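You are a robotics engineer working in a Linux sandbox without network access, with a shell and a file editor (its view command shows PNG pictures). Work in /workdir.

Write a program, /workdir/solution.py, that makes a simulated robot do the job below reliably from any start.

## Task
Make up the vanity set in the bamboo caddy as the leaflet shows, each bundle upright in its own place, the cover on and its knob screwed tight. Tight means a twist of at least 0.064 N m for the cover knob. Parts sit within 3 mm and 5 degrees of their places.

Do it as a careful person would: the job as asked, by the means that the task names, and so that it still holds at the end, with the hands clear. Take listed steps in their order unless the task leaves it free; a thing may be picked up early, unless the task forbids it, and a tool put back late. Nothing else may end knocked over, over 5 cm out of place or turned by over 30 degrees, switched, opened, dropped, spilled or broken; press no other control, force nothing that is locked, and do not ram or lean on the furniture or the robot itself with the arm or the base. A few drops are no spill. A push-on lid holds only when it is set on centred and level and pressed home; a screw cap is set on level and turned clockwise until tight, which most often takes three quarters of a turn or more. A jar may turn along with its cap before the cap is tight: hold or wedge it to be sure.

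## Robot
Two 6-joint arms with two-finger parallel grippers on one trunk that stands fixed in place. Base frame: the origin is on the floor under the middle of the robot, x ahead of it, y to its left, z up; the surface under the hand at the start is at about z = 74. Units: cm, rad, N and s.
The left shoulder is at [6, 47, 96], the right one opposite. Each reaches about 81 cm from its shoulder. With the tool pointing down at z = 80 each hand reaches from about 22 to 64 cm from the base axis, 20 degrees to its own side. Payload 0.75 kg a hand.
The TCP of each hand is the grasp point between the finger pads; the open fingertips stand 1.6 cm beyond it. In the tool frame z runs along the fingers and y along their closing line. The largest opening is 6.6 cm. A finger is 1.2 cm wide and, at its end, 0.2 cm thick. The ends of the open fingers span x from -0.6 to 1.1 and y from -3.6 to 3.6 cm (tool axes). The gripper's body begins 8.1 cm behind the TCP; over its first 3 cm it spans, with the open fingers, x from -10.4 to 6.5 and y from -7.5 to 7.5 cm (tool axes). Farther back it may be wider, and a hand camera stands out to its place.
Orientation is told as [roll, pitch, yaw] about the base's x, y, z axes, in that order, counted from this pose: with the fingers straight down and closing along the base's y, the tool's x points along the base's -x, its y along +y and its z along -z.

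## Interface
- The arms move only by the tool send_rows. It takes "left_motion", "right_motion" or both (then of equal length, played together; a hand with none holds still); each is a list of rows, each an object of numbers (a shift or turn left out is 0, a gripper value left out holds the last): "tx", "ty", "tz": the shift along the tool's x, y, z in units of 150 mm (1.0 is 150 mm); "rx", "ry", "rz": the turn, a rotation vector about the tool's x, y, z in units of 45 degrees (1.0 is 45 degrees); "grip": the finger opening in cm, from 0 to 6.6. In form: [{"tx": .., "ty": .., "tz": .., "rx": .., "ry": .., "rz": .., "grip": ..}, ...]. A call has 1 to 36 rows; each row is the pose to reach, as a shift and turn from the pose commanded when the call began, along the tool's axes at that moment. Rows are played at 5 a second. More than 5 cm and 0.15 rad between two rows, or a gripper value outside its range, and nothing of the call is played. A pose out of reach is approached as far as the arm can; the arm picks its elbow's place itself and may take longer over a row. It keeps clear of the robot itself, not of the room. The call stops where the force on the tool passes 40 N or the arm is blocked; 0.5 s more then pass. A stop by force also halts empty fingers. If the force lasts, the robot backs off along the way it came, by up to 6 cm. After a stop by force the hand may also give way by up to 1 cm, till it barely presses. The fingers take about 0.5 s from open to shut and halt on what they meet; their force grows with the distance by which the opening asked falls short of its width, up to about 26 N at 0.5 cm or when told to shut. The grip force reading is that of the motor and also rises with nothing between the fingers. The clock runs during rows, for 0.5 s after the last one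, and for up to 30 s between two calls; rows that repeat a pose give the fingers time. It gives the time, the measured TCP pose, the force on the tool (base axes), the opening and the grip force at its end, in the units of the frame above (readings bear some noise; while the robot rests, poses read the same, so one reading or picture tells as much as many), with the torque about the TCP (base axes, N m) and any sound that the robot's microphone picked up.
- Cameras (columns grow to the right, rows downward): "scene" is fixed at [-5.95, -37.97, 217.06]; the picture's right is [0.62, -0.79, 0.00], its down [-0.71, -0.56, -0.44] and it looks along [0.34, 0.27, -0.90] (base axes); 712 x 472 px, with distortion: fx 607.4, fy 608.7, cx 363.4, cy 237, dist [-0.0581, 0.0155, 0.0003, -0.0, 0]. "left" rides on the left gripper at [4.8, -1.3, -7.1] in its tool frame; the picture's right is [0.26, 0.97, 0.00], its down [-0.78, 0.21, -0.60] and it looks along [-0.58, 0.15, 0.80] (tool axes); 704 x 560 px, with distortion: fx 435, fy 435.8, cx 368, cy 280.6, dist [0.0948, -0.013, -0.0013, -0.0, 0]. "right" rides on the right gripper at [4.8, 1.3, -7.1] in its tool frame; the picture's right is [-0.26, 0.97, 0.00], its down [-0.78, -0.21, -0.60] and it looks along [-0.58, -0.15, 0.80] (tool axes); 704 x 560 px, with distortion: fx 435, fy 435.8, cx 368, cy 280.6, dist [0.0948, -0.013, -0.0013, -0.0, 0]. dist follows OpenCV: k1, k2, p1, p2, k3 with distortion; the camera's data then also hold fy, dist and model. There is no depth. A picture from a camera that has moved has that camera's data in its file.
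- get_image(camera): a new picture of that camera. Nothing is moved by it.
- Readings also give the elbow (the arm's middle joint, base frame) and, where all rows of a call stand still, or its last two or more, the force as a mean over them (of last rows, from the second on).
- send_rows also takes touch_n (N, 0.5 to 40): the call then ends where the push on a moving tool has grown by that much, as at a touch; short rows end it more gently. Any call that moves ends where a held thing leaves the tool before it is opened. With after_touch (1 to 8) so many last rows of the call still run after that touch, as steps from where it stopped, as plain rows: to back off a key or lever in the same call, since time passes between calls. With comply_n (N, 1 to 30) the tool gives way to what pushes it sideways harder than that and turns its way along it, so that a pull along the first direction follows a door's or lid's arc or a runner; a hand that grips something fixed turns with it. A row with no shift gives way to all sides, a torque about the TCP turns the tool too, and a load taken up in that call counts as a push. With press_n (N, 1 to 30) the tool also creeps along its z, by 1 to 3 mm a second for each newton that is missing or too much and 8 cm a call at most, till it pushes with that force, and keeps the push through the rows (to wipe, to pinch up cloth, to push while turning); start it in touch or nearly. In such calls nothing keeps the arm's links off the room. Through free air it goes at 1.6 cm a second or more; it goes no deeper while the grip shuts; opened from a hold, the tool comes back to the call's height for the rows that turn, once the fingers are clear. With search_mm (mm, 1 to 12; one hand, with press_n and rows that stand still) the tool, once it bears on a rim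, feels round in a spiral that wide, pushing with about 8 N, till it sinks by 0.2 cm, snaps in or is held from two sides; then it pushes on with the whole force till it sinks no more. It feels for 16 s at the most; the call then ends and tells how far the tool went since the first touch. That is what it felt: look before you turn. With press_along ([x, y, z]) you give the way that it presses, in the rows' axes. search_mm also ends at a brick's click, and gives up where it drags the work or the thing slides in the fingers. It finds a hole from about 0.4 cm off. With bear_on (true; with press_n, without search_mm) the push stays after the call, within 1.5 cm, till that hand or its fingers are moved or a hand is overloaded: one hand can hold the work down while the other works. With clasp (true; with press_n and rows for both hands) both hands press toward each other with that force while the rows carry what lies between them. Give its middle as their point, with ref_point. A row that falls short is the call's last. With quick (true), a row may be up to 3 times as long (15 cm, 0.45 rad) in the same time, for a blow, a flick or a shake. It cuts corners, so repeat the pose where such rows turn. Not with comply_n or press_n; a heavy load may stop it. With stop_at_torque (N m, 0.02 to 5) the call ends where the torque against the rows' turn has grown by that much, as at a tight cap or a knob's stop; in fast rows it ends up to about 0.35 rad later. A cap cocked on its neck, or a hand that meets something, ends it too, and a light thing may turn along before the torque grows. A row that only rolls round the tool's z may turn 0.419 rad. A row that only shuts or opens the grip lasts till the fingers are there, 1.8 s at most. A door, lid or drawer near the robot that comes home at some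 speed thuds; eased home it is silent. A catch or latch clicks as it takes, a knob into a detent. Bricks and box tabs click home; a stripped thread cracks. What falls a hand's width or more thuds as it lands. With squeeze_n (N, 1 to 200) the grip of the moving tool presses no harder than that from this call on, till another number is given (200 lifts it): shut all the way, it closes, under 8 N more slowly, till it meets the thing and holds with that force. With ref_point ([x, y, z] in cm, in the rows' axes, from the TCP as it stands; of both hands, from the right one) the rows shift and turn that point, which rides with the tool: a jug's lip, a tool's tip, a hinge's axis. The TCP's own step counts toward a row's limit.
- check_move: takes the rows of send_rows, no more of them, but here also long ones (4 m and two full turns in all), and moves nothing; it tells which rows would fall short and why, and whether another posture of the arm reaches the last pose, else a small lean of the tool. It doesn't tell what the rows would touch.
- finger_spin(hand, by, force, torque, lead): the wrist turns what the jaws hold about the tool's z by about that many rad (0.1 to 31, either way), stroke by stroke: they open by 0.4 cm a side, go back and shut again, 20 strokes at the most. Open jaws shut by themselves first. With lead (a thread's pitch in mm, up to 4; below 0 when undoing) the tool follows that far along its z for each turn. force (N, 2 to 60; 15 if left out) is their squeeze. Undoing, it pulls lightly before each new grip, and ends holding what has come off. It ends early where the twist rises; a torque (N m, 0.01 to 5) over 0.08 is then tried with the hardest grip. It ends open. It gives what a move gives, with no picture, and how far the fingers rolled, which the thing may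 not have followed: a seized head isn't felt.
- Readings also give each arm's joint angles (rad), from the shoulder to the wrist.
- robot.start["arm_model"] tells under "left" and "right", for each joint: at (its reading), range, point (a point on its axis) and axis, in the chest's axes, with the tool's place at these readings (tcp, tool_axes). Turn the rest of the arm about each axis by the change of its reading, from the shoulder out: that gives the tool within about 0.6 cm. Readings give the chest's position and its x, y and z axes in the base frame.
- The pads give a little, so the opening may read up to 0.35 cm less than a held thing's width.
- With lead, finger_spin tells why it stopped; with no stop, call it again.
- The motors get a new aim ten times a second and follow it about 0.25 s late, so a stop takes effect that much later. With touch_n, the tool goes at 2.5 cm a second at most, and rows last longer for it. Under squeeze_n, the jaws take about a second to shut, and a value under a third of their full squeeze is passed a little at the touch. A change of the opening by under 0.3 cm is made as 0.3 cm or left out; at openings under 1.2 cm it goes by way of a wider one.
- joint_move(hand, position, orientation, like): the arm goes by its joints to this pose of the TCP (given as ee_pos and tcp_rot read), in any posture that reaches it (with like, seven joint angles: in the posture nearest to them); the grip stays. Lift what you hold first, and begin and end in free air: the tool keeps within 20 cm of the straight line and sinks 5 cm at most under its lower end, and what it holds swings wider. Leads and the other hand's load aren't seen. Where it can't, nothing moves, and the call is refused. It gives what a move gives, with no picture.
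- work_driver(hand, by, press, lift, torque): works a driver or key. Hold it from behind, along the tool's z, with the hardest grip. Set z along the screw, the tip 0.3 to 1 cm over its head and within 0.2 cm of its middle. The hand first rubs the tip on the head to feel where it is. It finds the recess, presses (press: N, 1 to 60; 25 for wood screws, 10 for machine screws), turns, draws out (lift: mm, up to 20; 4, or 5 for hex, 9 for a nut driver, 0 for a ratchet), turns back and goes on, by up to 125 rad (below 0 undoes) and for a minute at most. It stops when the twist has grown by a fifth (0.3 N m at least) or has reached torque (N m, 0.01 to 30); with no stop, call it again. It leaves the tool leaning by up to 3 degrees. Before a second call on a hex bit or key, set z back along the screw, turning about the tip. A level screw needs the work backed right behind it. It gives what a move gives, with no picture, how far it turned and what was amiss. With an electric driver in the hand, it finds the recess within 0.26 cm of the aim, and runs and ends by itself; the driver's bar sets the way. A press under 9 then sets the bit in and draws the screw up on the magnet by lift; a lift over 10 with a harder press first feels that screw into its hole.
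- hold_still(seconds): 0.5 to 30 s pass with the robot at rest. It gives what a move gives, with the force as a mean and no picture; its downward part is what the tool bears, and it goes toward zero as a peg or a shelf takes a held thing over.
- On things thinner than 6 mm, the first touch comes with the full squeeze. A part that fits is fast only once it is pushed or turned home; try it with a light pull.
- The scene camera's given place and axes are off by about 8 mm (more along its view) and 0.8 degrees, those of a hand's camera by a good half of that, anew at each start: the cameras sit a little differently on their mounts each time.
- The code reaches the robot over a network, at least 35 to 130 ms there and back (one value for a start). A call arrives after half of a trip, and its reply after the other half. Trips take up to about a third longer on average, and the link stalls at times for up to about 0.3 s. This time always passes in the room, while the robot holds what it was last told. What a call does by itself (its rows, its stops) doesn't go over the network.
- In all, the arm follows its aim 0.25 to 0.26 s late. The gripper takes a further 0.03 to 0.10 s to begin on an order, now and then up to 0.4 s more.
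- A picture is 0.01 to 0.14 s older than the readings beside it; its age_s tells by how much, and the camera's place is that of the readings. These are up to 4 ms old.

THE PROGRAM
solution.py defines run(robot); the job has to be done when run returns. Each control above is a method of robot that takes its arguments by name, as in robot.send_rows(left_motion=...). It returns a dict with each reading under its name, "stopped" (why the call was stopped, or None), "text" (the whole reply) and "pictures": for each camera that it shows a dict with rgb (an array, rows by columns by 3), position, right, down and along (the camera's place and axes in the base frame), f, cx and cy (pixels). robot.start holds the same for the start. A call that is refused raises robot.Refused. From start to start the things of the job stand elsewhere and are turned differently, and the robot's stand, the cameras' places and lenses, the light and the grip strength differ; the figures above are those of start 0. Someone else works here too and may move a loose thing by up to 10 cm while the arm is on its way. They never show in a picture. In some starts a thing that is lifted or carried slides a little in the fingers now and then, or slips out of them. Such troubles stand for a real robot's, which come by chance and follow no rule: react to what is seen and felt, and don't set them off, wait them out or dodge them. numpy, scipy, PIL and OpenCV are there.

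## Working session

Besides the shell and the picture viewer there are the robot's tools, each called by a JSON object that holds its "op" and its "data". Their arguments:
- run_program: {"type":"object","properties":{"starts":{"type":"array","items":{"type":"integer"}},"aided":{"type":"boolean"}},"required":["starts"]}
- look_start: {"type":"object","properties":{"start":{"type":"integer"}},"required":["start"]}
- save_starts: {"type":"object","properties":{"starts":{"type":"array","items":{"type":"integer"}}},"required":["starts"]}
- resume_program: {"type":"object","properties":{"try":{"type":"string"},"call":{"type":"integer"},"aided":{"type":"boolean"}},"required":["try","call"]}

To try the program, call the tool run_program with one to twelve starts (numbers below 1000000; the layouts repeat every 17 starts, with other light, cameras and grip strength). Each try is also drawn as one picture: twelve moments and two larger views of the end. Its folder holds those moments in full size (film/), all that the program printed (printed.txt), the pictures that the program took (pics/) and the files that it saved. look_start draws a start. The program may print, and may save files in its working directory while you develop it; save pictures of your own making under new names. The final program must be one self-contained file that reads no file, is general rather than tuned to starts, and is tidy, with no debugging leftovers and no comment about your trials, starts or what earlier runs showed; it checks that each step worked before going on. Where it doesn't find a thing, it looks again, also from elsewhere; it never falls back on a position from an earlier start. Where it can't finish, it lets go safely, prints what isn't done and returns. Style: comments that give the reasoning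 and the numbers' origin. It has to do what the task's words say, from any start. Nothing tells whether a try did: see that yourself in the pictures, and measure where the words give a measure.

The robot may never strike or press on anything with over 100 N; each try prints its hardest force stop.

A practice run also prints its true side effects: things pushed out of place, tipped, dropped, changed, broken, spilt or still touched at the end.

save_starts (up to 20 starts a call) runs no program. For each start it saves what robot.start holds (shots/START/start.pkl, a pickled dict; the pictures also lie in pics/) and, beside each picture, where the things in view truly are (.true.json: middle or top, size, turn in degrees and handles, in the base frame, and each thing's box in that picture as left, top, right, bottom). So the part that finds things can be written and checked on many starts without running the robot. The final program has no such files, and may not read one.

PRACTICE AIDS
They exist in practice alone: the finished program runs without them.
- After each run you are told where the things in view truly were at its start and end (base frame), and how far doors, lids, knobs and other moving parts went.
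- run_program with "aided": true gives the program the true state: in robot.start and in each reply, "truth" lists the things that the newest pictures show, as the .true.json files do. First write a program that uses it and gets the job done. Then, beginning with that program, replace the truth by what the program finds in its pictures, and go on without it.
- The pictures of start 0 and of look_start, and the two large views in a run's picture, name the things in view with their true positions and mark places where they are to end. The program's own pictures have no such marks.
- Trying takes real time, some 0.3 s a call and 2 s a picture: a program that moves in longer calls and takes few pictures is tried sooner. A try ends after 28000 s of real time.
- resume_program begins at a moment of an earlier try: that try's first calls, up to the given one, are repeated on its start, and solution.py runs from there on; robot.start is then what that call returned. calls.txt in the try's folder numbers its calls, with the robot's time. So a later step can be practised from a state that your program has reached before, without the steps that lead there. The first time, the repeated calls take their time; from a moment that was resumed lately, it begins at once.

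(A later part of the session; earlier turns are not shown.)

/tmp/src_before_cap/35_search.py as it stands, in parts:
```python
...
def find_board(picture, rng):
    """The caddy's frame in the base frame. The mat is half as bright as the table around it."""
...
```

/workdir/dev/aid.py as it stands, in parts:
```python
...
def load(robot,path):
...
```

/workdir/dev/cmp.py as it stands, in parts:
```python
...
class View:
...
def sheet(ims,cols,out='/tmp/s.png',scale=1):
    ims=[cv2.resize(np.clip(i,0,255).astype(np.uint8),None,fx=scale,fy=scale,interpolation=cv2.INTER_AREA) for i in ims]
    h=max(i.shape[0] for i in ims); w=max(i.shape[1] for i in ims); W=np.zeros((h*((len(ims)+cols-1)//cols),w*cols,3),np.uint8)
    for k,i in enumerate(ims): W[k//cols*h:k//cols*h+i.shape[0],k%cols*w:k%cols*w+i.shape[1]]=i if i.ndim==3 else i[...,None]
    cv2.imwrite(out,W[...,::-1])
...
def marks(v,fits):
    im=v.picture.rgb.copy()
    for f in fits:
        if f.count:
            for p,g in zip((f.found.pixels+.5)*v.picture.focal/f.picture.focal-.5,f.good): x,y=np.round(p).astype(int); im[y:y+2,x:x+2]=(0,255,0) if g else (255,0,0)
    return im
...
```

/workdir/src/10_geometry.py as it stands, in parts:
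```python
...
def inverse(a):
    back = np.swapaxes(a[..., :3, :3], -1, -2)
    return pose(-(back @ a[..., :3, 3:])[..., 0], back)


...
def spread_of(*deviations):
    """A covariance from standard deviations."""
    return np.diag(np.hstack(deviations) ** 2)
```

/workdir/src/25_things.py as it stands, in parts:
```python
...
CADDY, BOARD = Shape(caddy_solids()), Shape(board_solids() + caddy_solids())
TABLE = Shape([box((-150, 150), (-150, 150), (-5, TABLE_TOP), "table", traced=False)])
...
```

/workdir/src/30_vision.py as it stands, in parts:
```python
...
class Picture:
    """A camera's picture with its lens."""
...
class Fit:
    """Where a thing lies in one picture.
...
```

```bash
cd /workdir && cat src/70_plan.py
```

```text
# ---------------------------------------------------------------------------
# Choosing an arm and a grasp that serve both where a part is and where it goes.
# ---------------------------------------------------------------------------

# tool is its pose in the part's frame, and pad the point of the tool that bears on the part.
Grasp = namedtuple("Grasp", "tool pad width opening cost")
Move = namedtuple("Move", "arm grasp start end final cost")
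STOP_COST = 2.0  # of setting a part down on the way: as much as two grasps that lean by 45 degrees
HOVER = 7.5      # cm before a grasp, from where the camera sees the whole part


def grasps_of(thing):
    """Grasps by the part's upper end, its +z. The fingers close along its y; the hand may lean about that line."""
    top, leans = thing.half[2], [0, 10, 20, 30, 38, 45, 52, 60]
    # Each hold: the height on the part, the point of the tool, leans, width, opening, cost.
    holds = {
        "divider": [(top - 1.8, PAD, leans, 4.3, 5.8, 0), (top - 1.2, PAD, leans, 4.3, 5.8, 0.4),
                    (top - 1.8, CORNER, [38, 45, 52, 60, 75, 90], 4.3, 5.6, 1.5)],
        "bundle": [(top - 2.0, PAD, leans, 3.7, 5.6, 0), (top - 1.2, PAD, leans, 3.7, 5.6, 0.5),
                   (0, PAD, [75, 90], 3.7, 5.6, 0.3), (0, TIP, [60, 75, 90], 3.7, 5.2, 1.0)],
        "cover": [(top - 2.0, PAD, leans, 5.8, OPEN, 0), (top - 1.2, PAD, leans, 5.8, OPEN, 0.5)],
        "knob": [(0.4, PAD, leans, 2.75, 4.6, 0), (0.4, TIP, range(0, 181, 15), 2.75, 4.6, 0.6)],
    }[thing.kind]
    spins = [0] * len(holds)
    if thing.kind == "cover":
        # Its walls fix the hand's heading. Its stud does not, so by that it is reached farther out.
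        spins += list(np.arange(12) * np.pi / 12)
        holds += [(top + 0.68, TIP, [20, 35, 50], STUD_WIDTH, 3.0, 1.0)] * 12
    grasps = [Grasp(hinge(Z, spin) @ hinge(Y, np.radians(lean), (0, 0, height)) @ pose(axes=FINGERS_DOWN)
                    @ hinge(Z, roll) @ pose(-pad), pad, *rest)
              for spin, (height, pad, leans, *rest) in zip(spins, holds) for lean in leans for roll in (0, np.pi)]
    itself, balls = Blocks([(pose((0, 0, 50)), thing.half, thing.is_round)]), hand_balls(3, 0)
    return [g for g in grasps if itself.distance(carry(raised(g.tool, 50), balls[:, :3]), balls[:, 3]).min() > 0.3]


def by_stud(grasp):
    return grasp.width == STUD_WIDTH


def spins_of(thing):
    """The turns about its own axis that leave a part as it is."""
    return hinge(Z, np.arange(0, 2 * np.pi, np.pi / 12 if thing.is_round else np.pi))


def relabels_of(thing):
    """All turns that leave a part as it is; bundles and dividers are alike at both ends."""
    spins = spins_of(thing)
    return np.vstack([spins, hinge(Y, np.pi) @ spins]) if thing.kind in ("bundle", "divider") else spins


def ramp(value, free, costly):
    """0 up to free, 1 at costly, and growing by the square."""
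    return np.maximum((value - free) / (costly - free), 0) ** 2


def cramp(q):
    """What speaks against postures: near its ends and its singular poses the arm aims badly."""
    return np.where(within_range(q), 0, np.inf) + (
        ramp(q[..., 2], 1.1, 0.72) + ramp(q[..., 4], 0.6, 0.33)
        + ramp(np.abs(q[..., 3]), 1.2, 2.0) + ramp(np.abs(q[..., 5]), 2.2, 2.9))


def strain(arm, tools, rise):
    """What speaks against tool poses and those rise cm above them; infinite out of reach."""
    lean, slant = np.arccos(np.clip(-tools[..., 2, 2], -1, 1)), np.abs(tools[..., 2, 1])
    cost, fair = np.full(lean.shape, np.inf), (lean < 1.15) & (slant < 0.55)
    tools = tools[fair]
    cost[fair] = (ramp(lean[fair], 0, 0.8) + ramp(slant[fair], 0, 0.3)
                  + ramp((tools @ arm.model.mount)[..., 2, 2], -0.5, 0.1)  # the camera should see the board
                  + sum(cramp(arm.model.angles(raised(tools, height))) for height in (0, rise)) / 2)
    return cost


def crowding(cell, arm, tool, grasp, blocks, rise):
    """What speaks against the hand's way in and out; infinite where it would touch."""
    ways = ((grasp.opening, [tool @ pose((0, 0, -back)) for back in (0, 1.5, 3, 5, HOVER)]),
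            (grasp.width, [raised(tool, height) for height in (0, rise / 2, rise)]))
    fingers = bulk = np.inf
    for gap, tools in ways:
        path = arm.model.angles(np.array(tools))
        if not within_range(path, 0.1).all():
            return np.inf
        fingers, bulk = np.minimum((fingers, bulk), np.min(cell.room(arm, path, blocks, gap, alone=True), 1))
    return np.inf if fingers < 0.15 or bulk < 0.7 else ramp(fingers, 0.9, 0.3) + ramp(bulk, 2.5, 1.0)


def rise_at(thing, place):
    """How far a part goes straight up or down there: in the caddy it must clear what stands in it."""
    if not in_caddy(place):
        return 3.0
    return {"divider": 4.8, "bundle": 8.5, "cover": 6.3, "knob": 2.5}[thing.kind]


def in_caddy(place):
    return abs(place[0, 3]) < 8 and abs(place[1, 3]) < 3


class Site:
    """A place of a part under its labels, with what each arm and grasp cost there.

    Crowding is slow to work out, so it is added only where a plan relies on it.
    """

    def __init__(self, cell, thing, places, grasps, blocks):
        self.cell, self.places, self.grasps, self.blocks = cell, places, grasps, blocks
        self.rise = rise_at(thing, places[0])
        tools = places[:, None] @ np.array([grasp.tool for grasp in grasps])
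        self.costs = np.stack([strain(arm, tools, self.rise) for arm in cell.arms], 1)
        self.exact = np.isinf(self.costs)

    def firm(self, arm, grasp):
        """Make the least cost of an arm and a grasp exact; gives the part's pose for it."""
        costs, exact = self.costs[:, arm, grasp], self.exact[:, arm, grasp]
        while not exact[label := costs.argmin()]:
            tool = self.places[label] @ self.grasps[grasp].tool
            costs[label] += crowding(self.cell, self.cell.arms[arm], tool, self.grasps[grasp], self.blocks, self.rise)
            exact[label] = True
        return self.places[label]


def free_spots(cell, thing):
    """Poses in which a part can be set down on the way: on the mat, or a divider in a holder."""
    others = [t.place[:3, 3] for t in cell.things if t is not thing and t.place is not None]
    if thing.kind == "divider":
        return [home for home in HOLDER_PLACES if all(length(home[:3, 3] - other) > 2 for other in others)]
    blocks, spots = cell.blocks(thing, mat=False), []
    for rest in rests_of(thing)[:2]:
        yaws = [0] if thing.is_round and rest[2, 2] > 0.5 else np.arange(0, 2 * np.pi, np.pi / 6)
        for row in product(range(-24, 25, 6), (-10, -7.5, -3, 2, 7.5, 11), yaws[:12 if thing.kind == "knob" else 6]):
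            place = level_poses(np.array(row), 0) @ rest
            rim = carry(place, thing.skin()) * (1, 1, 0) + (0, 0, 0.8)
            if (np.abs(rim[:, :2] - BOARD_MIDDLE) < BOARD_HALF - 1).all() and blocks.distance(rim).min() > 1.6:
                spots.append(place)
    return spots


def stud_risk(cell, thing, move):
    """What speaks against carrying the cover by its stud. A small slide ends that hold: the way should be short and low."""
    start, end = (raised(place, height) @ move.grasp.tool
                  for place, height in ((move.start, 0 if thing.holder else 3), (move.end, 2.5)))
    path = cell.first_clear(move.arm, glides(move.arm, start, end), 0.7, thing, inverse(move.grasp.tool),
                            gap=STUD_WIDTH, alone=True)
    return 4 * STOP_COST if path is None else 0.05 * strides(path).sum()


def cheapest(first, stops, tolls, goal, grasp_costs, count):
    """The cheapest chain of so many stops: its cost, and [(arm, grasp, where to)] with -1 for the goal."""
    carrying, trail = first + grasp_costs, []
    for _ in range(count):
        arriving = (carrying + stops).reshape(len(stops), -1)
        leaving = (arriving.min(1) + tolls)[:, None, None] + stops
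        trail.append((arriving.argmin(1), leaving.argmin(0).ravel()))
        carrying = leaving.min(0) + grasp_costs
    total = carrying + goal
    legs = [(total.argmin(), -1)]
    for arrivals, origins in reversed(trail):
        stop = origins[legs[0][0]]
        legs.insert(0, (arrivals[stop], stop))
    return total.min(), [(*divmod(choice, len(grasp_costs)), stop) for choice, stop in legs]


def plan(cell, thing, without=None, away=None, clearance=18):
    """The first move of the cheapest way to a part's goal, from where it lies or as it is held; or None.

    without is another part to leave out of account. With away, the way leads
    over a spot that is clearance cm from that point.
    """
    grasps, blocks, labels = thing.grasps, cell.blocks(thing, without), relabels_of(thing)
    if thing.holder:
        grasps = [thing.grasp._replace(tool=inverse(thing.held))] + grasps
    grasp_costs = np.array([grasp.cost for grasp in grasps])
    goal = Site(cell, thing, thing.goal @ spins_of(thing), grasps, blocks)
    goal.costs[..., [by_stud(grasp) for grasp in grasps]] = np.inf  # too loose a hold to press with
    start = Site(cell, thing, thing.now() @ labels, grasps, blocks)
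    if thing.holder:
        start.costs[:], start.exact[:] = np.inf, True
        start.costs[0, cell.arms.index(thing.holder), 0] = 0
    best, stops, least, tolls, fined = None, [], None, None, set()
    for count in range(away is not None, 3):
        if best and best.cost < count * STOP_COST + 0.5:
            break
        if count and not stops:
            stops = [Site(cell, thing, spot @ labels, grasps, blocks) for spot in free_spots(cell, thing)
                     if away is None or length(spot[:3, 3] - away) >= clearance]
            if not stops:
                break
            least = np.array([stop.costs.min(0) for stop in stops])
            # Short ways are better, and a lying part may roll.
            tolls = np.array([STOP_COST + 0.01 * length(stop.places[0, :3, 3] - thing.now()[:3, 3])
                              + 0.5 * (stop.places[0, 2, 2] < 0.5) for stop in stops])
        while True:
            cost, legs = cheapest(start.costs.min(0), least, tolls, goal.costs.min(0), grasp_costs, count)
            if cost >= (best.cost if best else np.inf):
                break
            sites = [start] + [stops[stop] for *_, stop in legs[:-1]] + [goal]
            before = sum(site.exact.sum() for site in sites)
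            ends = [[site.firm(arm, grasp) for site in sites[i:i + 2]] for i, (arm, grasp, _) in enumerate(legs)]
            arm, grasp, _ = legs[0]
            move = Move(cell.arms[arm], grasps[grasp], *ends[0], count == 0, cost)
            if sum(site.exact.sum() for site in sites) == before:
                if legs[0] in fined or not by_stud(move.grasp):
                    best = move
                    break
                fined.add(legs[0])
                sites[1].costs[:, arm, grasp] += stud_risk(cell, thing, move)
            for *_, stop in legs[:-1]:
                least[stop] = stops[stop].costs.min(0)
    return best
```

```bash
cd /workdir && cat src/80_skills.py
```

```text
# ---------------------------------------------------------------------------
# Taking a part, carrying it and setting it down.
# ---------------------------------------------------------------------------

SQUEEZE = {"divider": 14, "bundle": 10, "cover": 16, "knob": 10}  # N


def held_spread(thing, slack):
    """The doubt about a held part: it can slide over the pads and swing about the line between them."""
    axes = adjoint(inverse(thing.held) @ pose(thing.grasp.pad))
    return axes @ spread_of(0.2 * slack, 0.06, 0.2 * slack, 0.03, 0.08 * slack, 0.03) @ axes.T


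def holds(arm, grasp):
    """Whether the fingers stand as far apart as the part is wide; their pads give by up to 0.35 cm."""
    return max(grasp.width - 0.5, 0.15) < arm.gap < grasp.width + 0.4


def feel(thing):
    if not holds(thing.holder, thing.grasp):
        raise Trouble(f"the {thing.name} has slipped out")


def watch(cell, thing, slack=0.4):
    """See how the held part sits in the hand, searching wider if it has slid."""
    feel(thing)
    views = cell.looks(thing.holder)
    for scale in (1, 4):
        if cell.fit(thing, views, held_spread(thing, scale * slack)):
            return
    raise Trouble(f"the {thing.name} is not seen in the hand")


def reach_for(cell, thing, arm, grasp):
    """Bring the open fingers around a part, making sure twice on the way that it is still there."""
    def hand(back):
        return thing.place @ grasp.tool @ pose((0, 0, -back))

    cell.park(cell.other(arm))
    cell.travel(arm, arm.model.angles(hand(HOVER)), grasp.opening)
    slotted = thing.kind == "divider" and thing.place[2, 2] > 0.99
    for back, slide in ((4.5, 0.25), (3.3, 0.12)):
        if not cell.fit(thing, [cell.look(arm)], resting_spread(thing.place, 0.02 if slotted else slide)):
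            thing.lose()
            raise Trouble(f"the {thing.name} is not where it was")
        arm.line(hand(back), 1.2)
    arm.aim(hand(3.3), grasp.pad, (grasp.opening - grasp.width) / 5)
    arm.line(hand(0), 0.9)
    if not arm.aim(hand(0), grasp.pad, 0.15) and length(carry(arm.tool, grasp.pad) - carry(hand(0), grasp.pad)) > 0.6:
        thing.lose()
        raise Trouble(f"the fingers do not get around the {thing.name}")


def clasp(thing, arm, grasp):
    """Shut the fingers, which centre the part between them."""
    held = inverse(arm.tool) @ thing.place
    held[1, 3] -= carry(held @ grasp.tool, grasp.pad)[1]
    arm.grip(0, SQUEEZE[thing.kind])
    if not holds(arm, grasp):
        thing.lose()
        raise Trouble(f"the fingers missed the {thing.name}")
    thing.held, thing.grasp, thing.holder, arm.load = held, grasp, arm, thing


def release(thing, end):
    """Open the fingers; the part should come to rest as high and as level as its end."""
    arm = thing.holder
    thing.place, thing.holder, arm.load = pose((*thing.now()[:2, 3], end[2, 3]), end[:3, :3]), None, None
    arm.grip(thing.grasp.opening)


def seen_at_rest(cell, thing, arm):
    return cell.fit(thing, cell.looks(arm), resting_spread(thing.place, 0.2, rise=0.08, tilt=0.02))


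def take(cell, thing, move):
    arm, grasp = move.arm, move.grasp
    thing.place = move.start
    reach_for(cell, thing, arm, grasp)
    if grasp.pad is CORNER:
        # A divider that lies flat is so low that the fingertips have to slide on the ground.
        arm.line(raised(arm.tool, -0.3), 0.2, free=False)
        arm.press(2)
    clasp(thing, arm, grasp)
    arm.line(raised(arm.tool, rise_at(thing, thing.place)), 1.0)
    feel(thing)


def bring(cell, thing, end, height):
    """Carry the held part to a height over its end, and see there how it sits in the hand."""
    cell.travel(thing.holder, thing.holder.model.angles(raised(end, height) @ inverse(thing.held)))
    feel(thing)
    if not cell.lookout:
        post_lookout(cell, thing, end)
    watch(cell, thing, 1)


def line_up(thing, place, within):
    """Bring the held part's foot over its place. Tells whether it came within so many cm."""
    return thing.holder.aim(place @ inverse(thing.held), carry(thing.held, (0, 0, -thing.half[2])), within)


def steer(thing, place, step):
    thing.holder.line(place @ inverse(thing.held), step, free=False)


def lower(cell, thing, place, step, slack=0.35):
    """Lower the held part to a pose, and see that it got there."""
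    steer(thing, place, step)
    watch(cell, thing)
    if thing.now()[2, 3] > place[2, 3] + slack:
        raise Jam(f"the {thing.name} does not go down")


def set_down(cell, thing, end):
    bring(cell, thing, end, 2.5)
    if thing.kind == "divider":
        line_up(thing, raised(end, 1.6), 0.08)
        lower(cell, thing, raised(end, 0.6), 0.4)
    else:
        line_up(thing, raised(end, 0.7), 0.5)
    lower(cell, thing, raised(end, -0.1), 0.4, 0.7)
    release(thing, end)


def feed(thing, place, slack=0.2, force=3, sways=((0, 0), (0.2, 0.2), (0.35, 0.35))):
    """Lower the held part a little into a close fit. Where it catches, press and sway it in figures of eight.

    A leaning hand that is only told to go deeper pushes along its own axis, which wedges the part.
    """
    steer(thing, place, 0.4)
    for sway in (*sways, None):
        x, y, z = place[:3, 3] - thing.now()[:3, 3]
        if -z < slack:
            return
        if sway is None:
            raise Jam(f"the {thing.name} catches")
        angles = np.linspace(0, 2 * np.pi, 13 if any(sway) else 2)
        thing.holder.press(force, [(x + sway[0] * np.sin(a), y + sway[1] * np.sin(2 * a), 0) for a in angles])


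def insert_divider(cell, thing, goal):
    """The slots leave 0.5 mm a side, so one corner goes into its slot first and guides the other."""
    over = CADDY_RIM - CADDY_FLOOR
    bring(cell, thing, goal, over + 1.5)
    corner = np.array([goal[0, 3], -2.15, CADDY_RIM])

    def leaning(angle, y, z):
        return hinge(X, angle, corner + (0, y, z)) @ pose(-corner) @ raised(goal, over)

    line_up(thing, leaning(0.2, 0.15, 0.6), 0.15)
    watch(cell, thing)
    line_up(thing, leaning(0.2, 0.15, 0.3), 0.08)
    feed(thing, leaning(0.2, 0.05, -0.3))
    # At this lean the high corner meets the rim when the low one is 0.85 cm deep.
    feed(thing, leaning(0.2, -0.1, -0.8))
    # It passes the far wall only while the divider bears on the near one.
    steer(thing, leaning(0.12, -0.3, -0.6), 0.8)
    feed(thing, leaning(0.08, -0.25, -0.95), 0.3)
    feed(thing, leaning(0.02, -0.1, -1.5), 0.4)
    watch(cell, thing)
    feed(thing, raised(goal, 0.9), 0.4)
    feed(thing, raised(goal, -0.15), 0.25)
    watch(cell, thing)
    if thing.now()[2, 3] > goal[2, 3] + 0.3:
        raise Jam(f"the {thing.name} sticks in its slots")
    thing.holder.relax()
    release(thing, goal)


def insert_bundle(cell, thing, goal):
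    """Its third of the caddy leaves 4 mm a side: it is lined up over the dividers, the rim and the floor."""
    arm = thing.holder
    bring(cell, thing, goal, 8.0)
    line_up(thing, raised(goal, 7.2), 0.15)
    lower(cell, thing, raised(goal, 4.2), 1.0, 0.7)
    line_up(thing, raised(goal, 4.0), 0.12)
    # The hand twitches by up to 2 mm as it opens, so the bundle is set down until it stands well.
    for tries_left in range(6, -1, -1):
        lower(cell, thing, raised(goal, 0.5), 0.8, 0.7)
        # Dragged over the floor it would swing in the grip, so the last aim is a hair above it.
        if not any(line_up(thing, raised(goal, 0.1), within) for within in (0.06, 0.1)):
            steer(thing, goal, 0.4)
        release(thing, goal)
        if not (tries_left and seen_at_rest(cell, thing, arm) and length(thing.place[:2, 3] - goal[:2, 3]) > 0.14):
            return
        clasp(thing, arm, thing.grasp)


def seat_cover(cell, thing, goal):
    """The cover fits the caddy's lip closely. Pressed lightly and swayed, it finds its way down the lip's bevel."""
    bring(cell, thing, goal, 6.3)
    line_up(thing, raised(goal, 5.6), 0.15)
    lower(cell, thing, raised(goal, 1.7), 0.8, 0.7)
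    line_up(thing, raised(goal, 1.4), 0.1)
    # The caddy tips easily across its length, so the cover sways less that way.
    for height in (0.3, -0.1):
        feed(thing, raised(goal, height), 0.3, 5, ((0, 0), (0.4, 0.15), (0.7, 0.3), (1.0, 0.4)))
    watch(cell, thing)
    if thing.now()[2, 3] > goal[2, 3] + 0.3:
        raise Jam("the cover stays on the caddy's lip")
    thing.holder.relax()
    release(thing, goal)


def start_knob(cell, thing, goal):
    """Set the knob on the stud, where its thread begins."""
    bring(cell, thing, goal, THREAD + 1.6)
    line_up(thing, raised(goal, THREAD + 0.8), 0.07)
    watch(cell, thing)
    line_up(thing, raised(goal, THREAD + 0.7), 0.07)
    steer(thing, raised(goal, THREAD - 0.3), 0.3)
    thing.holder.press(3)
    watch(cell, thing)
    if not on_stud(thing, thing.now()):
        raise Jam("the knob does not go on the stud")
    thing.holder.relax()
    release(thing, raised(goal, THREAD))


def on_stud(knob, place):
    off = place[:3, 3] - knob.goal[:3, 3]
    return length(off[:2]) < 0.4 and abs(off[2] - THREAD / 2) < THREAD / 2 + 0.22 and place[2, 2] > 0.98


def put(cell, thing, move):
    """Set the held part down at the move's end and see where it rests. After three jams it is left lifted clear."""
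    skills = {"divider": insert_divider, "bundle": insert_bundle, "cover": seat_cover, "knob": start_knob}
    arm = thing.holder
    for tries_left in (2, 1, 0):
        try:
            (skills[thing.kind] if move.final else set_down)(cell, thing, move.end)
            break
        except Trouble as trouble:
            if not (thing.holder and holds(arm, thing.grasp)):
                raise
            lift = move.end[2, 3] + rise_at(thing, move.end) - thing.now()[2, 3]
            arm.line(raised(arm.tool, max(lift, 1)), 0.8)
            if not (tries_left and isinstance(trouble, Jam)):
                raise
            print(trouble)
    arm.line(arm.tool @ pose((0, 0, -HOVER)), 1.0)
    if not seen_at_rest(cell, thing, arm):
        thing.lose()


# ---------------------------------------------------------------------------
# Screwing the knob on. It lies too far out for the hand to stand upright over
# it, so the leaning hand swings around it, lets go and swings back.
# ---------------------------------------------------------------------------

TIGHT = 0.08  # N m; a quarter over what is asked, for the error of the reckoned torque


def best_stroke(cell):
    """The arm, the grasp and the two headings between which the hand swings best around the knob."""
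    knob, options = cell.knob, []
    headings, blocks = np.radians(np.arange(-180, 360, 10)), cell.blocks(knob)
    for arm, grasp in product(cell.arms, [g for g in knob.grasps if not g.cost and g.tool[2, 2] < -0.7]):
        path = arm.model.angles(hinge(Z, headings, knob.goal[:3, 3]) @ grasp.tool)
        good = (cramp(path) < 0.8) & (cell.room(arm, path, blocks, grasp.opening, alone=True)[1] > 1.5)
        first = 0
        for i in range(1, len(path)):
            if not (good[i - 1] and good[i]) or np.abs(path[i] - path[i - 1]).max() > 0.5:
                first = i
            elif i - first <= 15:
                merit = headings[i] - headings[first] - 2 * np.arccos(-grasp.tool[2, 2]) - cramp(path[first:i + 1]).mean()
                options.append((merit, arm, grasp, headings[first], headings[i]))
    if not options:
        raise Trouble("no arm can turn the knob")
    return max(options, key=lambda option: option[0])[1:]


def screw_knob(cell):
    """Run the knob down to its last half turn. If it is there already, turn it tight."""
    knob, cover = cell.knob, cell.cover
    arm, grasp, low, high = best_stroke(cell)

    def hand(heading):
        return hinge(Z, heading, knob.place[:3, 3]) @ grasp.tool

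    def heading():
        return high - 1 + turn_of(arm.tool[:3, :3] @ hand(high - 1)[:3, :3].T)[2]

    def swing_to(end, step, **options):
        arm.follow(arm.model.angles(hand(np.linspace(heading(), end, 30))), step, **options)

    def stroke(angle, step, squeeze, **options):
        """Swing back, grip, turn clockwise by an angle and let go. Tells whether the torque stopped it."""
        swing_to(high, 4.4)
        if not any(arm.aim(hand(high), within=within) for within in (0.15, 0.3)):
            raise Trouble("the fingers do not get around the knob")
        arm.grip(0, squeeze)
        if not holds(arm, grasp):
            knob.lose()
            raise Trouble("the fingers missed the knob")
        try:
            swing_to(high - angle, step, free=False, **options)
        except Trouble as trouble:
            if "torque" not in str(trouble):
                raise
        stopped = bool(arm.reply["stopped"])
        knob.place[2, 3] = max(knob.goal[2, 3], knob.place[2, 3] - PITCH * (high - heading()) / (2 * np.pi))
        if not stopped:
            arm.relax()
        arm.grip(grasp.width + 0.85)
        return stopped

    knob.place = hinge(Z, high, knob.place[:3, 3])
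    reach_for(cell, knob, arm, grasp)
    knob.place[:2, 3] = (knob.place[:2, 3] + knob.goal[:2, 3]) / 2
    cell.inspected = firm = False
    # The pads carry 0.009 N m for each N of squeeze: at 7 N they slip before it is tight, at 18 N well after.
    if knob.bearer:
        # The joints' friction can feign one stop, so a second one has to follow at once.
        firm = any(all(stroke(angle, step, 18, stop_at_torque=TIGHT) for angle, step in ((high - low, 4.0), (0.6, 2.0)))
                   for _ in np.arange(0, 4 * np.pi, high - low))
    else:
        way = 2 * np.pi * (min(THREAD, knob.place[2, 3] - knob.goal[2, 3]) / PITCH - 0.5)
        for done in np.arange(0, way - 0.3, high - low):
            stroke(min(high - low, way - done), 4.0, 7)
    arm.line(arm.tool @ pose((0, 0, -HOVER)), 1.0)
    if not cell.fit(knob, cell.looks(arm), resting_spread(knob.place, 0.08, rise=0.3)):
        knob.lose()
    if knob.place is None or knob.place[2, 3] > knob.goal[2, 3] + 0.2:
        raise Trouble("the knob has not gone down its thread")
    cell.tight, knob.bearer, knob.held = firm, cover, pose((knob.place[2, 3] - cover.goal[2, 3]) * UP)
    cover.cap, cover.grasps = knob_shape(knob.held[2, 3]), [g for g in cover.grasps if not by_stud(g)]
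```

```bash
cd /workdir && cat dev/cmp.py | head -90; cat dev/hooks.py; cat dev/f2.sh dev/lg.sh; ls runs/032_start40 runs/032_start40/pics | head -60
```

```text
import sys,pickle,glob,json; import numpy as np
from hooks import source
G={}; exec(compile(source()+open('/workdir/dev/aid.py').read(),'src','exec'),G); globals().update(G)
class View:
    def __init__(s,*a): s.picture,s.camera,s.spread,s.hands=a
def pic_of(s):
    f,c,d=s['lens']; return Picture(dict(rgb=s['rgb'],f=f[0],fy=f[1],cx=c[0],cy=c[1],dist=d,right=[1,0,0],down=[0,1,0],along=[0,0,1],position=[0,0,0]))
def shots(run): return pickle.load(open(glob.glob(f'/workdir/runs/{run}*/shots.pkl')[0],'rb'))
def render(pic,cam,things):
    u,v=np.meshgrid(np.arange(pic.size[0]),np.arange(pic.size[1])); r=pic.rays(np.stack([u,v],-1).reshape(-1,2))@cam[:3,:3].T
    d,m,n,l,o=trace(things,cam[:3,3],r); return shade(m,n,l).reshape(*u.shape,3).astype(np.uint8)
def wire(im,pic,cam,shape,place,col=(255,0,0),k=1,o=(0,0),solids=None):
    for s in (solids or shape.solids):
        for a,b,*_ in s.edges:
            P=carry(inverse(cam)@place,np.linspace(s.points[a],s.points[b],16)); P=P[P[:,2]>1]
            if len(P)>1: cv2.polylines(im,[np.round(((pic.project(P)-o+.5)*k-.5)*16).astype(np.int32)],False,col,1,cv2.LINE_AA,4)
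def sheet(ims,cols,out='/tmp/s.png',scale=1):
    ims=[cv2.resize(np.clip(i,0,255).astype(np.uint8),None,fx=scale,fy=scale,interpolation=cv2.INTER_AREA) for i in ims]
    h=max(i.shape[0] for i in ims); w=max(i.shape[1] for i in ims); W=np.zeros((h*((len(ims)+cols-1)//cols),w*cols,3),np.uint8)
    for k,i in enumerate(ims): W[k//cols*h:k//cols*h+i.shape[0],k%cols*w:k%cols*w+i.shape[1]]=i if i.ndim==3 else i[...,None]
    cv2.imwrite(out,W[...,::-1])
def stretch(im,lo=2,hi=98):
    im=cv2.GaussianBlur(im.astype(np.float32),(0,0),.8); a,b=np.percentile(im,[lo,hi]); return np.clip((im-a)/(b-a)*255,0,255).astype(np.uint8)
class NoRobot:
    start=pickle.load(open('/workdir/shots/3/start.pkl','rb'))
def cell_of(s):
    c=Cell(NoRobot)
    for t,p in zip(c.things,s['things'].values()): t.place=p
    v=View(pic_of(s),s['camera'],s['spread'],[(hand_shape(g),t) for g,t in zip(s['gaps'],s['tools'])]); v.arm=None
    return c,v
def marks(v,fits):
    im=v.picture.rgb.copy()
    for f in fits:
        if f.count:
            for p,g in zip((f.found.pixels+.5)*v.picture.focal/f.picture.focal-.5,f.good): x,y=np.round(p).astype(int); im[y:y+2,x:x+2]=(0,255,0) if g else (255,0,0)
    return im
def true_base(st):
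    T=json.load(open(f'/workdir/shots/{st}/pics/000_scene.true.json'))['things']; cad=[t for t in T if 'caddy' in t['name']][0]
    return inverse(hinge(Z,np.radians(cad['yaw']),[*cad['centre'][:2],74.9]))
def surveyed(st):
    d=sorted(glob.glob(f'/workdir/runs/01[678]_start{st}/shots.pkl'))[-1]; S=pickle.load(open(d,'rb'))
    class R: start=pickle.load(open(f'/workdir/shots/{st}/start.pkl','rb'))
    c=load(R,d.split('runs/')[1].replace('shots.pkl','surveyed')); V=[]
    for s in S:
        v=View(pic_of(s),s['camera'],s['spread'],[(hand_shape(g),t) for g,t in zip(s['gaps'],s['tools'])]); v.arm=s['side'] and c.arms[s['side']=='right']; v.gaps=s['gaps']; V.append(v)
    T=json.load(open(f'/workdir/shots/{st}/pics/000_scene.true.json'))['things']; cad=[t for t in T if 'caddy' in t['name']][0]
    B=inverse(hinge(Z,np.radians(cad['yaw']),[*cad['centre'][:2],74.9])); truth={}; c.base=B
    for t in c.things[2:]:
        u=[u for u in T if NAMES[t.name] in u['name']][0]
        truth[t.name]=B@hinge(Z,np.radians(u['yaw']),np.array(u['centre'])-(0,0,.5*(t is c.cover)))@(hinge(X,np.radians(u['tilt'])) if t is c.cover else hinge(Y,np.radians(u['tilt'])))
    return c,V,truth
def found(st):
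    class R: start=pickle.load(open(f'/workdir/shots/{st}/start.pkl','rb'))
    d=sorted(glob.glob(f'/workdir/runs/01[678]_start{st}/shots.pkl'))[-1]
    c=load(R,d.split('runs/')[1].replace('shots.pkl','surveyed'))
    for t,p in zip(c.things,pickle.load(open(f'/workdir/shots/{st}/found.pkl','rb'))['places']): t.place=p
    for a in c.arms: a.q=a.park
    c.base=true_base(st)
    return c
def replay(run,nm):
    import types
    S=pickle.load(open(glob.glob(f'/workdir/runs/{run}/{nm}.pk')[0],'rb')); c,_=cell_of(S[0]); c.leaflet=S[0]['leaflet']; V=[]
    for s in S:
        v=View(pic_of(s),s['camera'],s['spread'],[(hand_shape(g),t) for g,t in zip(s['gaps'],s['tools'])]); v.arm=c.arms[s['side']=='right']; V.append(v)
    t=[t for t in c.things if t.name[:5]==s['name'][:5]][0]
    if s['held'][s['name']] is not None:
        tool=t.place@inverse(s['H']); t.held=s['H']; t.holder=v.arm; v.arm.model=types.SimpleNamespace(mount=s['mount'],tool=lambda q:tool)
    return c,t,V,s['prior']
def logged(run):
    import re
    for l in open(f'/workdir/runs/{run}/log.txt'):
        if re.match(r'v\d',l):
            m=re.search(r'true \[(.*)\] tilt (\d+)',l); yield l[:4],l.split()[2],m and np.array(m[1].split(),float),m and int(m[2])
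def sought(run,n):
    S=pickle.load(open(f'/workdir/runs/{run}/seek{n}.pk','rb')); c,_=cell_of(S[0]); c.leaflet=S[0]['leaflet']; V=[]
    for s in S:
        v=View(pic_of(s),s['camera'],s['spread'],[(hand_shape(g),t) for g,t in zip(s['gaps'],s['tools'])]); v.arm=s['side'] and c.arms[s['side']=='right']; V.append(v)
    return c,V
import glob
def source(hooked=True):
    s=''.join(open(f).read() for f in sorted(glob.glob('/workdir/src/*.py')))
    for a,b in [("        self.support, self.count, self.merit = good.mean()","        self.good, self.found = good, edges; self.support, self.count, self.merit = good.mean()"),
                ("        best = max(sightings, key","        self.all_fits = sightings; best = self.last_fit = max(sightings, key"),
                ("\n    thing.place = found\n","\n    thing.place, thing.merit = found, best\n")]*hooked:
        assert s.count(a)==1,a
        s=s.replace(a,b)
    return s
#!/bin/bash
# f2.sh MODE from to : two fake runs side by side
export OMP_NUM_THREADS=1 OPENBLAS_NUM_THREADS=1; cd /workdir
python3 dev/fake.py $1 $(seq $2 2 $3) > /tmp/a.txt 2>&1 & python3 dev/fake.py $1 $(seq $(($2+1)) 2 $3) > /tmp/b.txt 2>&1; wait; cat /tmp/a.txt /tmp/b.txt
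#!/bin/bash
# brief log of a run
grep -v '^     #' /workdir/runs/$1/log.txt | grep -v '== \(advance\|plan\|put\|locate\)' | sed 's/ \+/ /g; s/\[ /[/g; s/ \]/]/g'
runs/032_start40:
at124.ck
at175.ck
at180.ck
at190.ck
at43.ck
at82.ck
calls.txt
film
film.png
log.txt
pics
printed.txt
seek190.pk
seek43.pk
solution.py
v001.pk
v001a.jpg
v002.pk
v002a.jpg
v003.pk
v003a.jpg
v003b.jpg
v004.pk
v004a.jpg
v004b.jpg
v005.pk
v005a.jpg
v005b.jpg
v006.pk
v006a.jpg
v006b.jpg
v007.pk
v007a.jpg
v007b.jpg
v008.pk
v008a.jpg
v009.pk
v009a.jpg
v010.pk
v010a.jpg
v010b.jpg
v011.pk
v011a.jpg
v011b.jpg
v012.pk
v012a.jpg
v012b.jpg
v013.pk
v013a.jpg
v013b.jpg
v014.pk
v014a.jpg
v014b.jpg
v015.pk
v015a.jpg
v016.pk
v016a.jpg
v017.pk
v017a.jpg
```

```bash
cd /workdir && cat runs/032_start40/printed.txt | head -30; ls runs/032_start40/pics | grep scene; head -12 runs/032_start40/calls.txt | cut -c1-200; cat dev/aid.py; cat dev/fake.py
```

```text
the board is not where it was
the board is not where it was
the pad stack is not where it was
no arm can bring the pad stack to its place
ABORT
calls 190 robot 365s real 693s cpu 55 {'send_rows': 549, 'get_image': 68}
000_scene.json
000_scene.png
004_scene.json
004_scene.png
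005_scene.json
005_scene.png
008_scene.json
008_scene.png
009_scene.json
009_scene.png
012_scene.json
012_scene.png
013_scene.json
013_scene.png
212_scene.json
212_scene.png
1 3.2 s send_rows
2 5.9 s send_rows
3 6.0 s get_image
4 6.3 s get_image
5 7.6 s send_rows
6 8.8 s send_rows
7 8.9 s get_image
8 9.2 s get_image
9 10.5 s send_rows
10 11.8 s send_rows
11 11.9 s get_image
12 12.2 s get_image
import pickle, time
np.set_printoptions(linewidth=200,suppress=True,precision=2)
NAMES={'pink bundle':'pink','pad stack':'blue','black bundle':'black','cover':'clear','knob':'knob'}
def overlay(view,fits,name,s=1):
    pic=view.picture; im=(255*(pic.rgb/255.)**.8).astype(np.uint8)
    for f in fits:
        if f is None or not f.count: continue
        for p,g in zip((f.found.pixels+.5)*pic.focal/f.picture.focal-.5,f.good):
            x,y=np.round(p).astype(int); im[y:y+2,x:x+2]=(0,255,0) if g else (255,0,0)
    cv2.imwrite(name+'.jpg',im[...,::-1])
def keep(c,view,tag):
    c.shots.append(dict(tag=tag,side=view.arm and view.arm.side,rgb=view.picture.rgb.astype(np.uint8),lens=(view.picture.focal,view.picture.centre,view.picture.dist),camera=view.camera,spread=view.spread,
       tools=[h[1] for h in view.hands],gaps=[a.gap for a in c.arms],leaflet=c.leaflet,held={t.name:t.holder and t.held for t in c.things},qs=[a.q for a in c.arms],mount=view.arm and view.arm.model.mount,things={t.name:t.now() for t in c.things}))
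class Spy:
    """Wraps the robot: counts calls, keeps the last truth."""
    def __init__(s,robot,n=0): s.r=robot; s.T={}; s.n=n; s.start=robot.start; s.Refused=robot.Refused; s.truth=robot.start.get('truth'); s.last=robot.start
    def __getattr__(s,k):
        f=getattr(s.r,k)
        def g(**kw):
            t0=time.time(); o=f(**kw); s.T[k]=s.T.get(k,0)+time.time()-t0; s.n+=1; s.last=o if 'time' in o else s.last
            if k=='get_image': s.truth=o.get('truth')
            else:
                for w in ('sound','heard','thud','click','crack'):
                    if w in o.get('text',''): log('   SOUND',[l for l in o['text'].splitlines() if w in l]); break
            return o
        return g
def save(c,name):
    d=dict(n=c.robot.n,capped=bool(c.knob.bearer),tight=c.tight,base=c.base,tbase=getattr(c,'tbase',c.base),leaflet=c.leaflet,scene=c.scene_camera,arms=[dict(model=dict(a.model.__dict__),fr=dict(a.friction.__dict__),command=a.command) for a in c.arms],
        things=[dict(place=t.place,last=t.last,grasp=t.grasp and tuple(t.grasp),held=t.held,holder=t.holder and c.arms.index(t.holder)) for t in c.things])
    pickle.dump(d,open(name+'.ck','wb'))
def load(robot,path):
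    d=pickle.load(open('/workdir/runs/'+path+'.ck','rb')); robot.n=d['n']; c=Cell(robot); c.base=d['base']; c.tbase=d.get('tbase',c.base); c.leaflet=d['leaflet']; c.scene_camera=d.get('scene'); c.surveyed=True; c.shots=[]
    for a,e in zip(c.arms,d['arms']):
        a.model=Calibration(np.eye(4),np.eye(4)); a.model.__dict__.update(e['model']); a.friction.__dict__.update(e['fr'] if e['fr']['state'].ndim==1 else {}); a.command=e['command']
    for t,e in zip(c.things,d['things']):
        t.place,t.last,t.held,t.grasp=e['place'],e.get('last'),e['held'],e.get('grasp') and Grasp(*e['grasp']); t.holder=None if e['holder'] is None else c.arms[e['holder']]
        if t.holder: t.holder.load=t
    if d.get('capped'): c.tight=d['tight']; c.knob.bearer=c.cover; c.cover.cap=knob_shape(c.knob.held[2,3]); c.cover.grasps=[g for g in c.cover.grasps if not by_stud(g)]
    return c
def show(P):
    return f"{P[:3,3]} tilt({np.degrees(P[0,2]*np.sign(P[2,2])):.1f},{np.degrees(P[1,2]*np.sign(P[2,2])):.1f}) yaw {(np.degrees(np.arctan2(P[1,1],P[0,1])))%180-90:.1f}"
def true_of(c,t):
    T=[u for u in (c.robot.truth or []) if NAMES.get(t.name,'divider') in u['name']]
    if not T: return 'no truth'
    u=min(T,key=lambda u:length(carry(c.tbase,u['centre'])-t.now()[:3,3]))
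    return f"true {carry(c.tbase,u['centre'])-(0,0,.5*(t is c.cover))} tilt {u['tilt']} yaw {u['yaw']+np.degrees(np.arctan2(c.tbase[1,0],c.tbase[0,0])):.0f}"
LOG=[None]
def log(*a):
    if LOG[0] is None: LOG[0]=open('log.txt','w')
    LOG[0].write(' '.join(map(str,a))+'\n'); LOG[0].flush()
"""Kinematic dry run with true vision: python3 dev/fake.py MODE seeds...   MODE: 0 plain, m moved, s slip"""
import sys,time,types,traceback; sys.path.insert(0,'/workdir/dev')
import cmp
from cmp import *
G=cmp.G
class Fake:
    class Refused(Exception): pass
    def __init__(s,c,mode,rng):
        s.c=c; s.rng=rng; s.start=c.robot.start; s.T={t:t.place for t in c.things}; s.held={}; s.gap={a:6.6 for a in c.arms}; s.q={a:a.q for a in c.arms}
        s.n=0; s.time=0; s.turn=0; s.notes=[]; s.mode=mode; s.victim=c.things[rng.integers(2*(mode=='m'),7)]; s.count=rng.integers(3,45); s.hits={}
    def scatter(s,t,xy,r,rests):
        c=s.c; B=Blocks(FIXED_BLOCKS+[(s.T[u],u.half,u.is_round) for u in c.things if u is not t]+[(c.leaflet@pose((0,0,-3)),LEAFLET_HALF+(.5,1,3.3),False)])
        for i in range(2000):
            row=np.r_[xy+unit(s.rng.normal(size=2))*s.rng.uniform(r/2,r+i*.02),s.rng.uniform(0,6.3)]; P=level_poses(row,level_at(row))@rests[s.rng.integers(len(rests))]; K=carry(P,t.skin())
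            if np.ptp(level_at(K))==0 and level_at(row)<=0 and B.distance(K+(0,0,.3)*(K[:,2:]<-.6)).min()>.15: s.T[t]=P; s.notes.append(f'{t.name[:5]}->{P[:3,3].round(1)} z{P[2,2]:.0f}'); return
    def send_rows(s,stop_at_torque=None,touch_n=None,squeeze_n=None,**kw):
        c=s.c; (k,rows),=kw.items(); a=c.arms[k[0]=='r']; P0=chain(a.command)[-1]; s.n+=1; s.time+=.6; stopped=None; prev=np.zeros(6)
        assert 1<=len(rows)<=36
        for r in rows:
            tw=np.array([r[k] for k in('tx','ty','tz','rx','ry','rz')])*np.repeat([15,np.pi/4],3); d=twist_between(nudge(P0,prev),nudge(P0,tw)); prev=tw
            assert length(d[:3])<5 and length(d[3:])<.15
            old=a.model.tool(s.q[a]); q=angles_for(nudge(P0,tw)); assert np.abs(q-s.q[a]).max()<.6,(q,s.q[a]); s.q[a]=q; tool=a.model.tool(q); s.time+=.2
            if 'grip' in r:
                if r['grip']>0: 
                    s.gap[a]=r['grip']
                    if s.held.pop(a,[0])[0] is c.knob and s.turn<1e-6 and on_stud(c.knob,s.T[c.knob]): s.T[c.knob]=raised(c.knob.goal,.6)
                elif a not in s.held:
                    s.gap[a]=0.0
                    for t in c.things[::-1]:
                        p=carry(inverse(s.T[t])@tool,TIP)
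                        if t is c.cover and length(p-STUD.middle)<.7: s.gap[a]=.5
                        elif (np.abs(p)<t.half+(.7,0,0)).all(): s.gap[a]=round(2*t.half[1]-.05,2)
                        else: continue
                        s.held[a]=t,inverse(tool)@s.T[t]; break
            t=None
            if a in s.held:
                t,H=s.held[a]
                if t is c.knob and not t.holder:
                    s.turn-=turn_of(tool[:3,:3]@old[:3,:3].T)[2]/2/np.pi; s.T[t]=raised(t.goal,max(0,.6-.1*s.turn))
                    if s.mode=='j' and s.turn>(2,5.7)[s.count%2]: s.mode=''; b=c.bundles[s.count%3]; s.T[b]=shifted(b.goal,np.array([.2,.3,0])); s.notes.append('jolt%.1f'%s.turn)
                    if s.turn>6 and stop_at_torque: stopped='torque'; break
                else:
                    if t is c.cover and s.turn>1: s.T[c.knob]=tool@H@inverse(s.T[t])@s.T[c.knob]
                    s.T[t]=tool@H
                if s.mode=='s' and t is s.victim:
                    s.count-=1
                    if s.count==-6: s.held.pop(a); s.gap[a]=0.0; s.scatter(t,s.T[t][:2,3],3,rests_of(t))
            if s.mode=='m' and length(tool[:3,3]-s.T[s.victim][:3,3])<16 and s.victim is [t for t in c.things if not in_place(c,t)][0]:
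                s.mode=''; P=s.T[s.victim]; s.scatter(s.victim,P[:2,3],10,[min(rests_of(s.victim),key=lambda R:abs(R[2,2]-P[2,2]))])
            C,R=arm_balls(a,q,s.gap[a]); pts=[(C,R,.3),(carry(tool,finger_points(round(s.gap[a],1))),0,-.05)]+([(carry(s.T[t],t.skin()),0,-.45)] if t and not in_caddy(s.T[t]) and min(length(s.T[t][:2,3]-h) for h in np.array(HOLDERS))>.5 else [])
            B=Blocks(FIXED_BLOCKS+[MAT_BLOCK,(c.leaflet,LEAFLET_HALF,False)]+[(s.T[u],u.half-.1,u.is_round) for u in c.things if u is not t and (u.bearer or u) is not t])
            for i,(p,rad,lim) in enumerate(pts):
                d=B.distance(p,rad).min()
                if d<lim: key=('bulk','finger','load')[i]+'@'+s.phase; s.hits[key]=round(min(float(d),s.hits.get(key,9)),1)
        q=s.q[a]*[a.sign,1,1,a.sign,1,a.sign]
        return {a.side+'_joint angles':np.insert(q,2,0),a.side+'_finger_gap':s.gap[a],'stopped':stopped,'text':''}
def nearest(c,t):
    F=c.robot; P=t.now() if t.now() is not None else t.last; T=F.T[t]
    if P is None: return T
    if t.is_round:
        if T[:3,2]@P[:3,2]<0 and t.kind!='knob': T=T@hinge(Y,np.pi)
        return pose(T[:3,3],swing(P[:3,2],T[:3,2])@P[:3,:3]) if T[:3,2]@P[:3,2]>-.9 else T
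    return min(T@relabels_of(t),key=lambda Q:length(twist_between(P,Q)[3:]))
def fit(c,t,views,spread):
    T=nearest(c,t); d=twist_between(t.now(),T)
    if length(d[:3])>1 or length(d[3:])>.3: return False
    if t.holder: t.held=inverse(t.holder.tool)@T
    else: t.place=T
    return True
def loc(c,t,*a): t.place=c.robot.T[t]; return True
route0=Cell.route
def route(c,a,q):
    p=route0(c,a,q)
    if p is not None and a.load and by_stud(a.load.grasp): c.robot.notes.append("glide%.1f"%((a.model.tool(p)@a.load.held)[:,2,3].max()-2.9))
    return p
Cell.route=route
G['Fit']=lambda *a:types.SimpleNamespace(sight=lambda:[np.eye(4)]); Cell.look=lambda c,a:types.SimpleNamespace(arm=a,q=a.q,picture=None,camera=None,hands=[]); Cell.fit=fit; G['locate']=loc; G['survey']=None; Arm.STIFFNESS=Arm.STIFFNESS*1e6
def over(c):
    for a in c.arms: c.park(a)
    return types.SimpleNamespace(arm=None)
G['overview']=over; Friction.lag=lambda s,q,d:0*q; Friction.learn=lambda *a:None
for n in ('take','put','recover','seek','screw_knob'):
    def wrap(f,n):
        def g(c,*a,**k): c.robot.phase=n+':'+(a[0].name[:5] if a else ''); return f(c,*a,**k)
        return g
    G[n]=wrap(G[n],n)
for seed in map(int,sys.argv[2:]):
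    G['Cell']=Cell; c=found(seed%17); t0=time.time()
    for a in c.arms: a.command=a.q.copy()
    F=c.robot=Fake(c,sys.argv[1],np.random.default_rng(seed))
    for a in c.arms: a.robot=F
    G['Cell']=lambda r:c; said=[]; G['print']=lambda *a:said.append(str(a[0]))
    try: run(F)
    except Exception: said.append(''.join(traceback.format_exc().splitlines(True)[-7:]))
    import itertools
    print(seed,*F.notes,'|','; '.join(k.replace('The vanity set is made up.','OK')+(f' x{n}' if (n:=len(list(g)))>1 else '') for k,g in itertools.groupby(said))[:900],F.hits or '',f'[{F.time:.0f}s {time.time()-t0:.0f}s]',flush=True)
```

```bash
cd /workdir && export OMP_NUM_THREADS=1 OPENBLAS_NUM_THREADS=1 && cat > /tmp/t1.py <<'E'
import sys; sys.path.insert(0,'/workdir/dev')
from cmp import *
def picf(p):
    d=json.load(open(p+'.json')); d['rgb']=cv2.imread(p+'.png')[...,::-1]; return Picture(d)
ims=[]
for n in ('004','008','012'):
    pic=picf('/workdir/runs/032_start40/pics/%s_scene'%n)
    for seed in range(3):
        rng=np.random.default_rng(seed)
        B=inverse(find_board(pic,rng)); cam=B@pic.told_pose
        f=Fit(pic,cam,BOARD,np.eye(4),[(TABLE,np.eye(4))],spread_of([0.5, 0.5, 1], [0.012] * 3),rng)
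        print(n,inverse(B)[:3,3],np.degrees(np.arctan2(B[0,1],B[0,0])).round(1),f.count,f.support,f.twist)
    v=View(pic,cam,None,None); ims.append(marks(v,[f]))
sheet(ims[:2],2)
E
python3 /tmp/t1.py
```

```text
004 [44.61 12.44 74.9 ] -45.7 479 0.13987473903966596 [-0.21 -0.05  0.29  0.    0.   -0.  ]
004 [44.8  12.42 74.9 ] -46.7 484 0.12396694214876033 [-0.21 -0.05  0.21  0.   -0.    0.  ]
004 [45.3   4.72 74.9 ] -87.8 500 0.45 [-0.22 -0.21  0.61 -0.    0.01 -0.  ]
008 [45.37 11.08 74.9 ] -48.3 500 0.136 [ 0.01  0.04  0.29 -0.    0.   -0.  ]
008 [45.32 10.99 74.9 ] -48.2 500 0.122 [-0.1   0.    0.25  0.    0.   -0.  ]
008 [45.3  10.99 74.9 ] -48.3 500 0.132 [-0.18 -0.04  0.29 -0.    0.   -0.  ]
012 [44.85 12.07 74.9 ] -47.3 487 0.13347022587268995 [-0.12 -0.03  0.1  -0.    0.    0.  ]
012 [44.79 11.98 74.9 ] -47.8 488 0.12295081967213115 [-0.14 -0.02  0.22  0.    0.    0.  ]
012 [44.88 12.04 74.9 ] -47.5 489 0.13496932515337423 [-0.15 -0.04  0.16  0.    0.   -0.  ]
```

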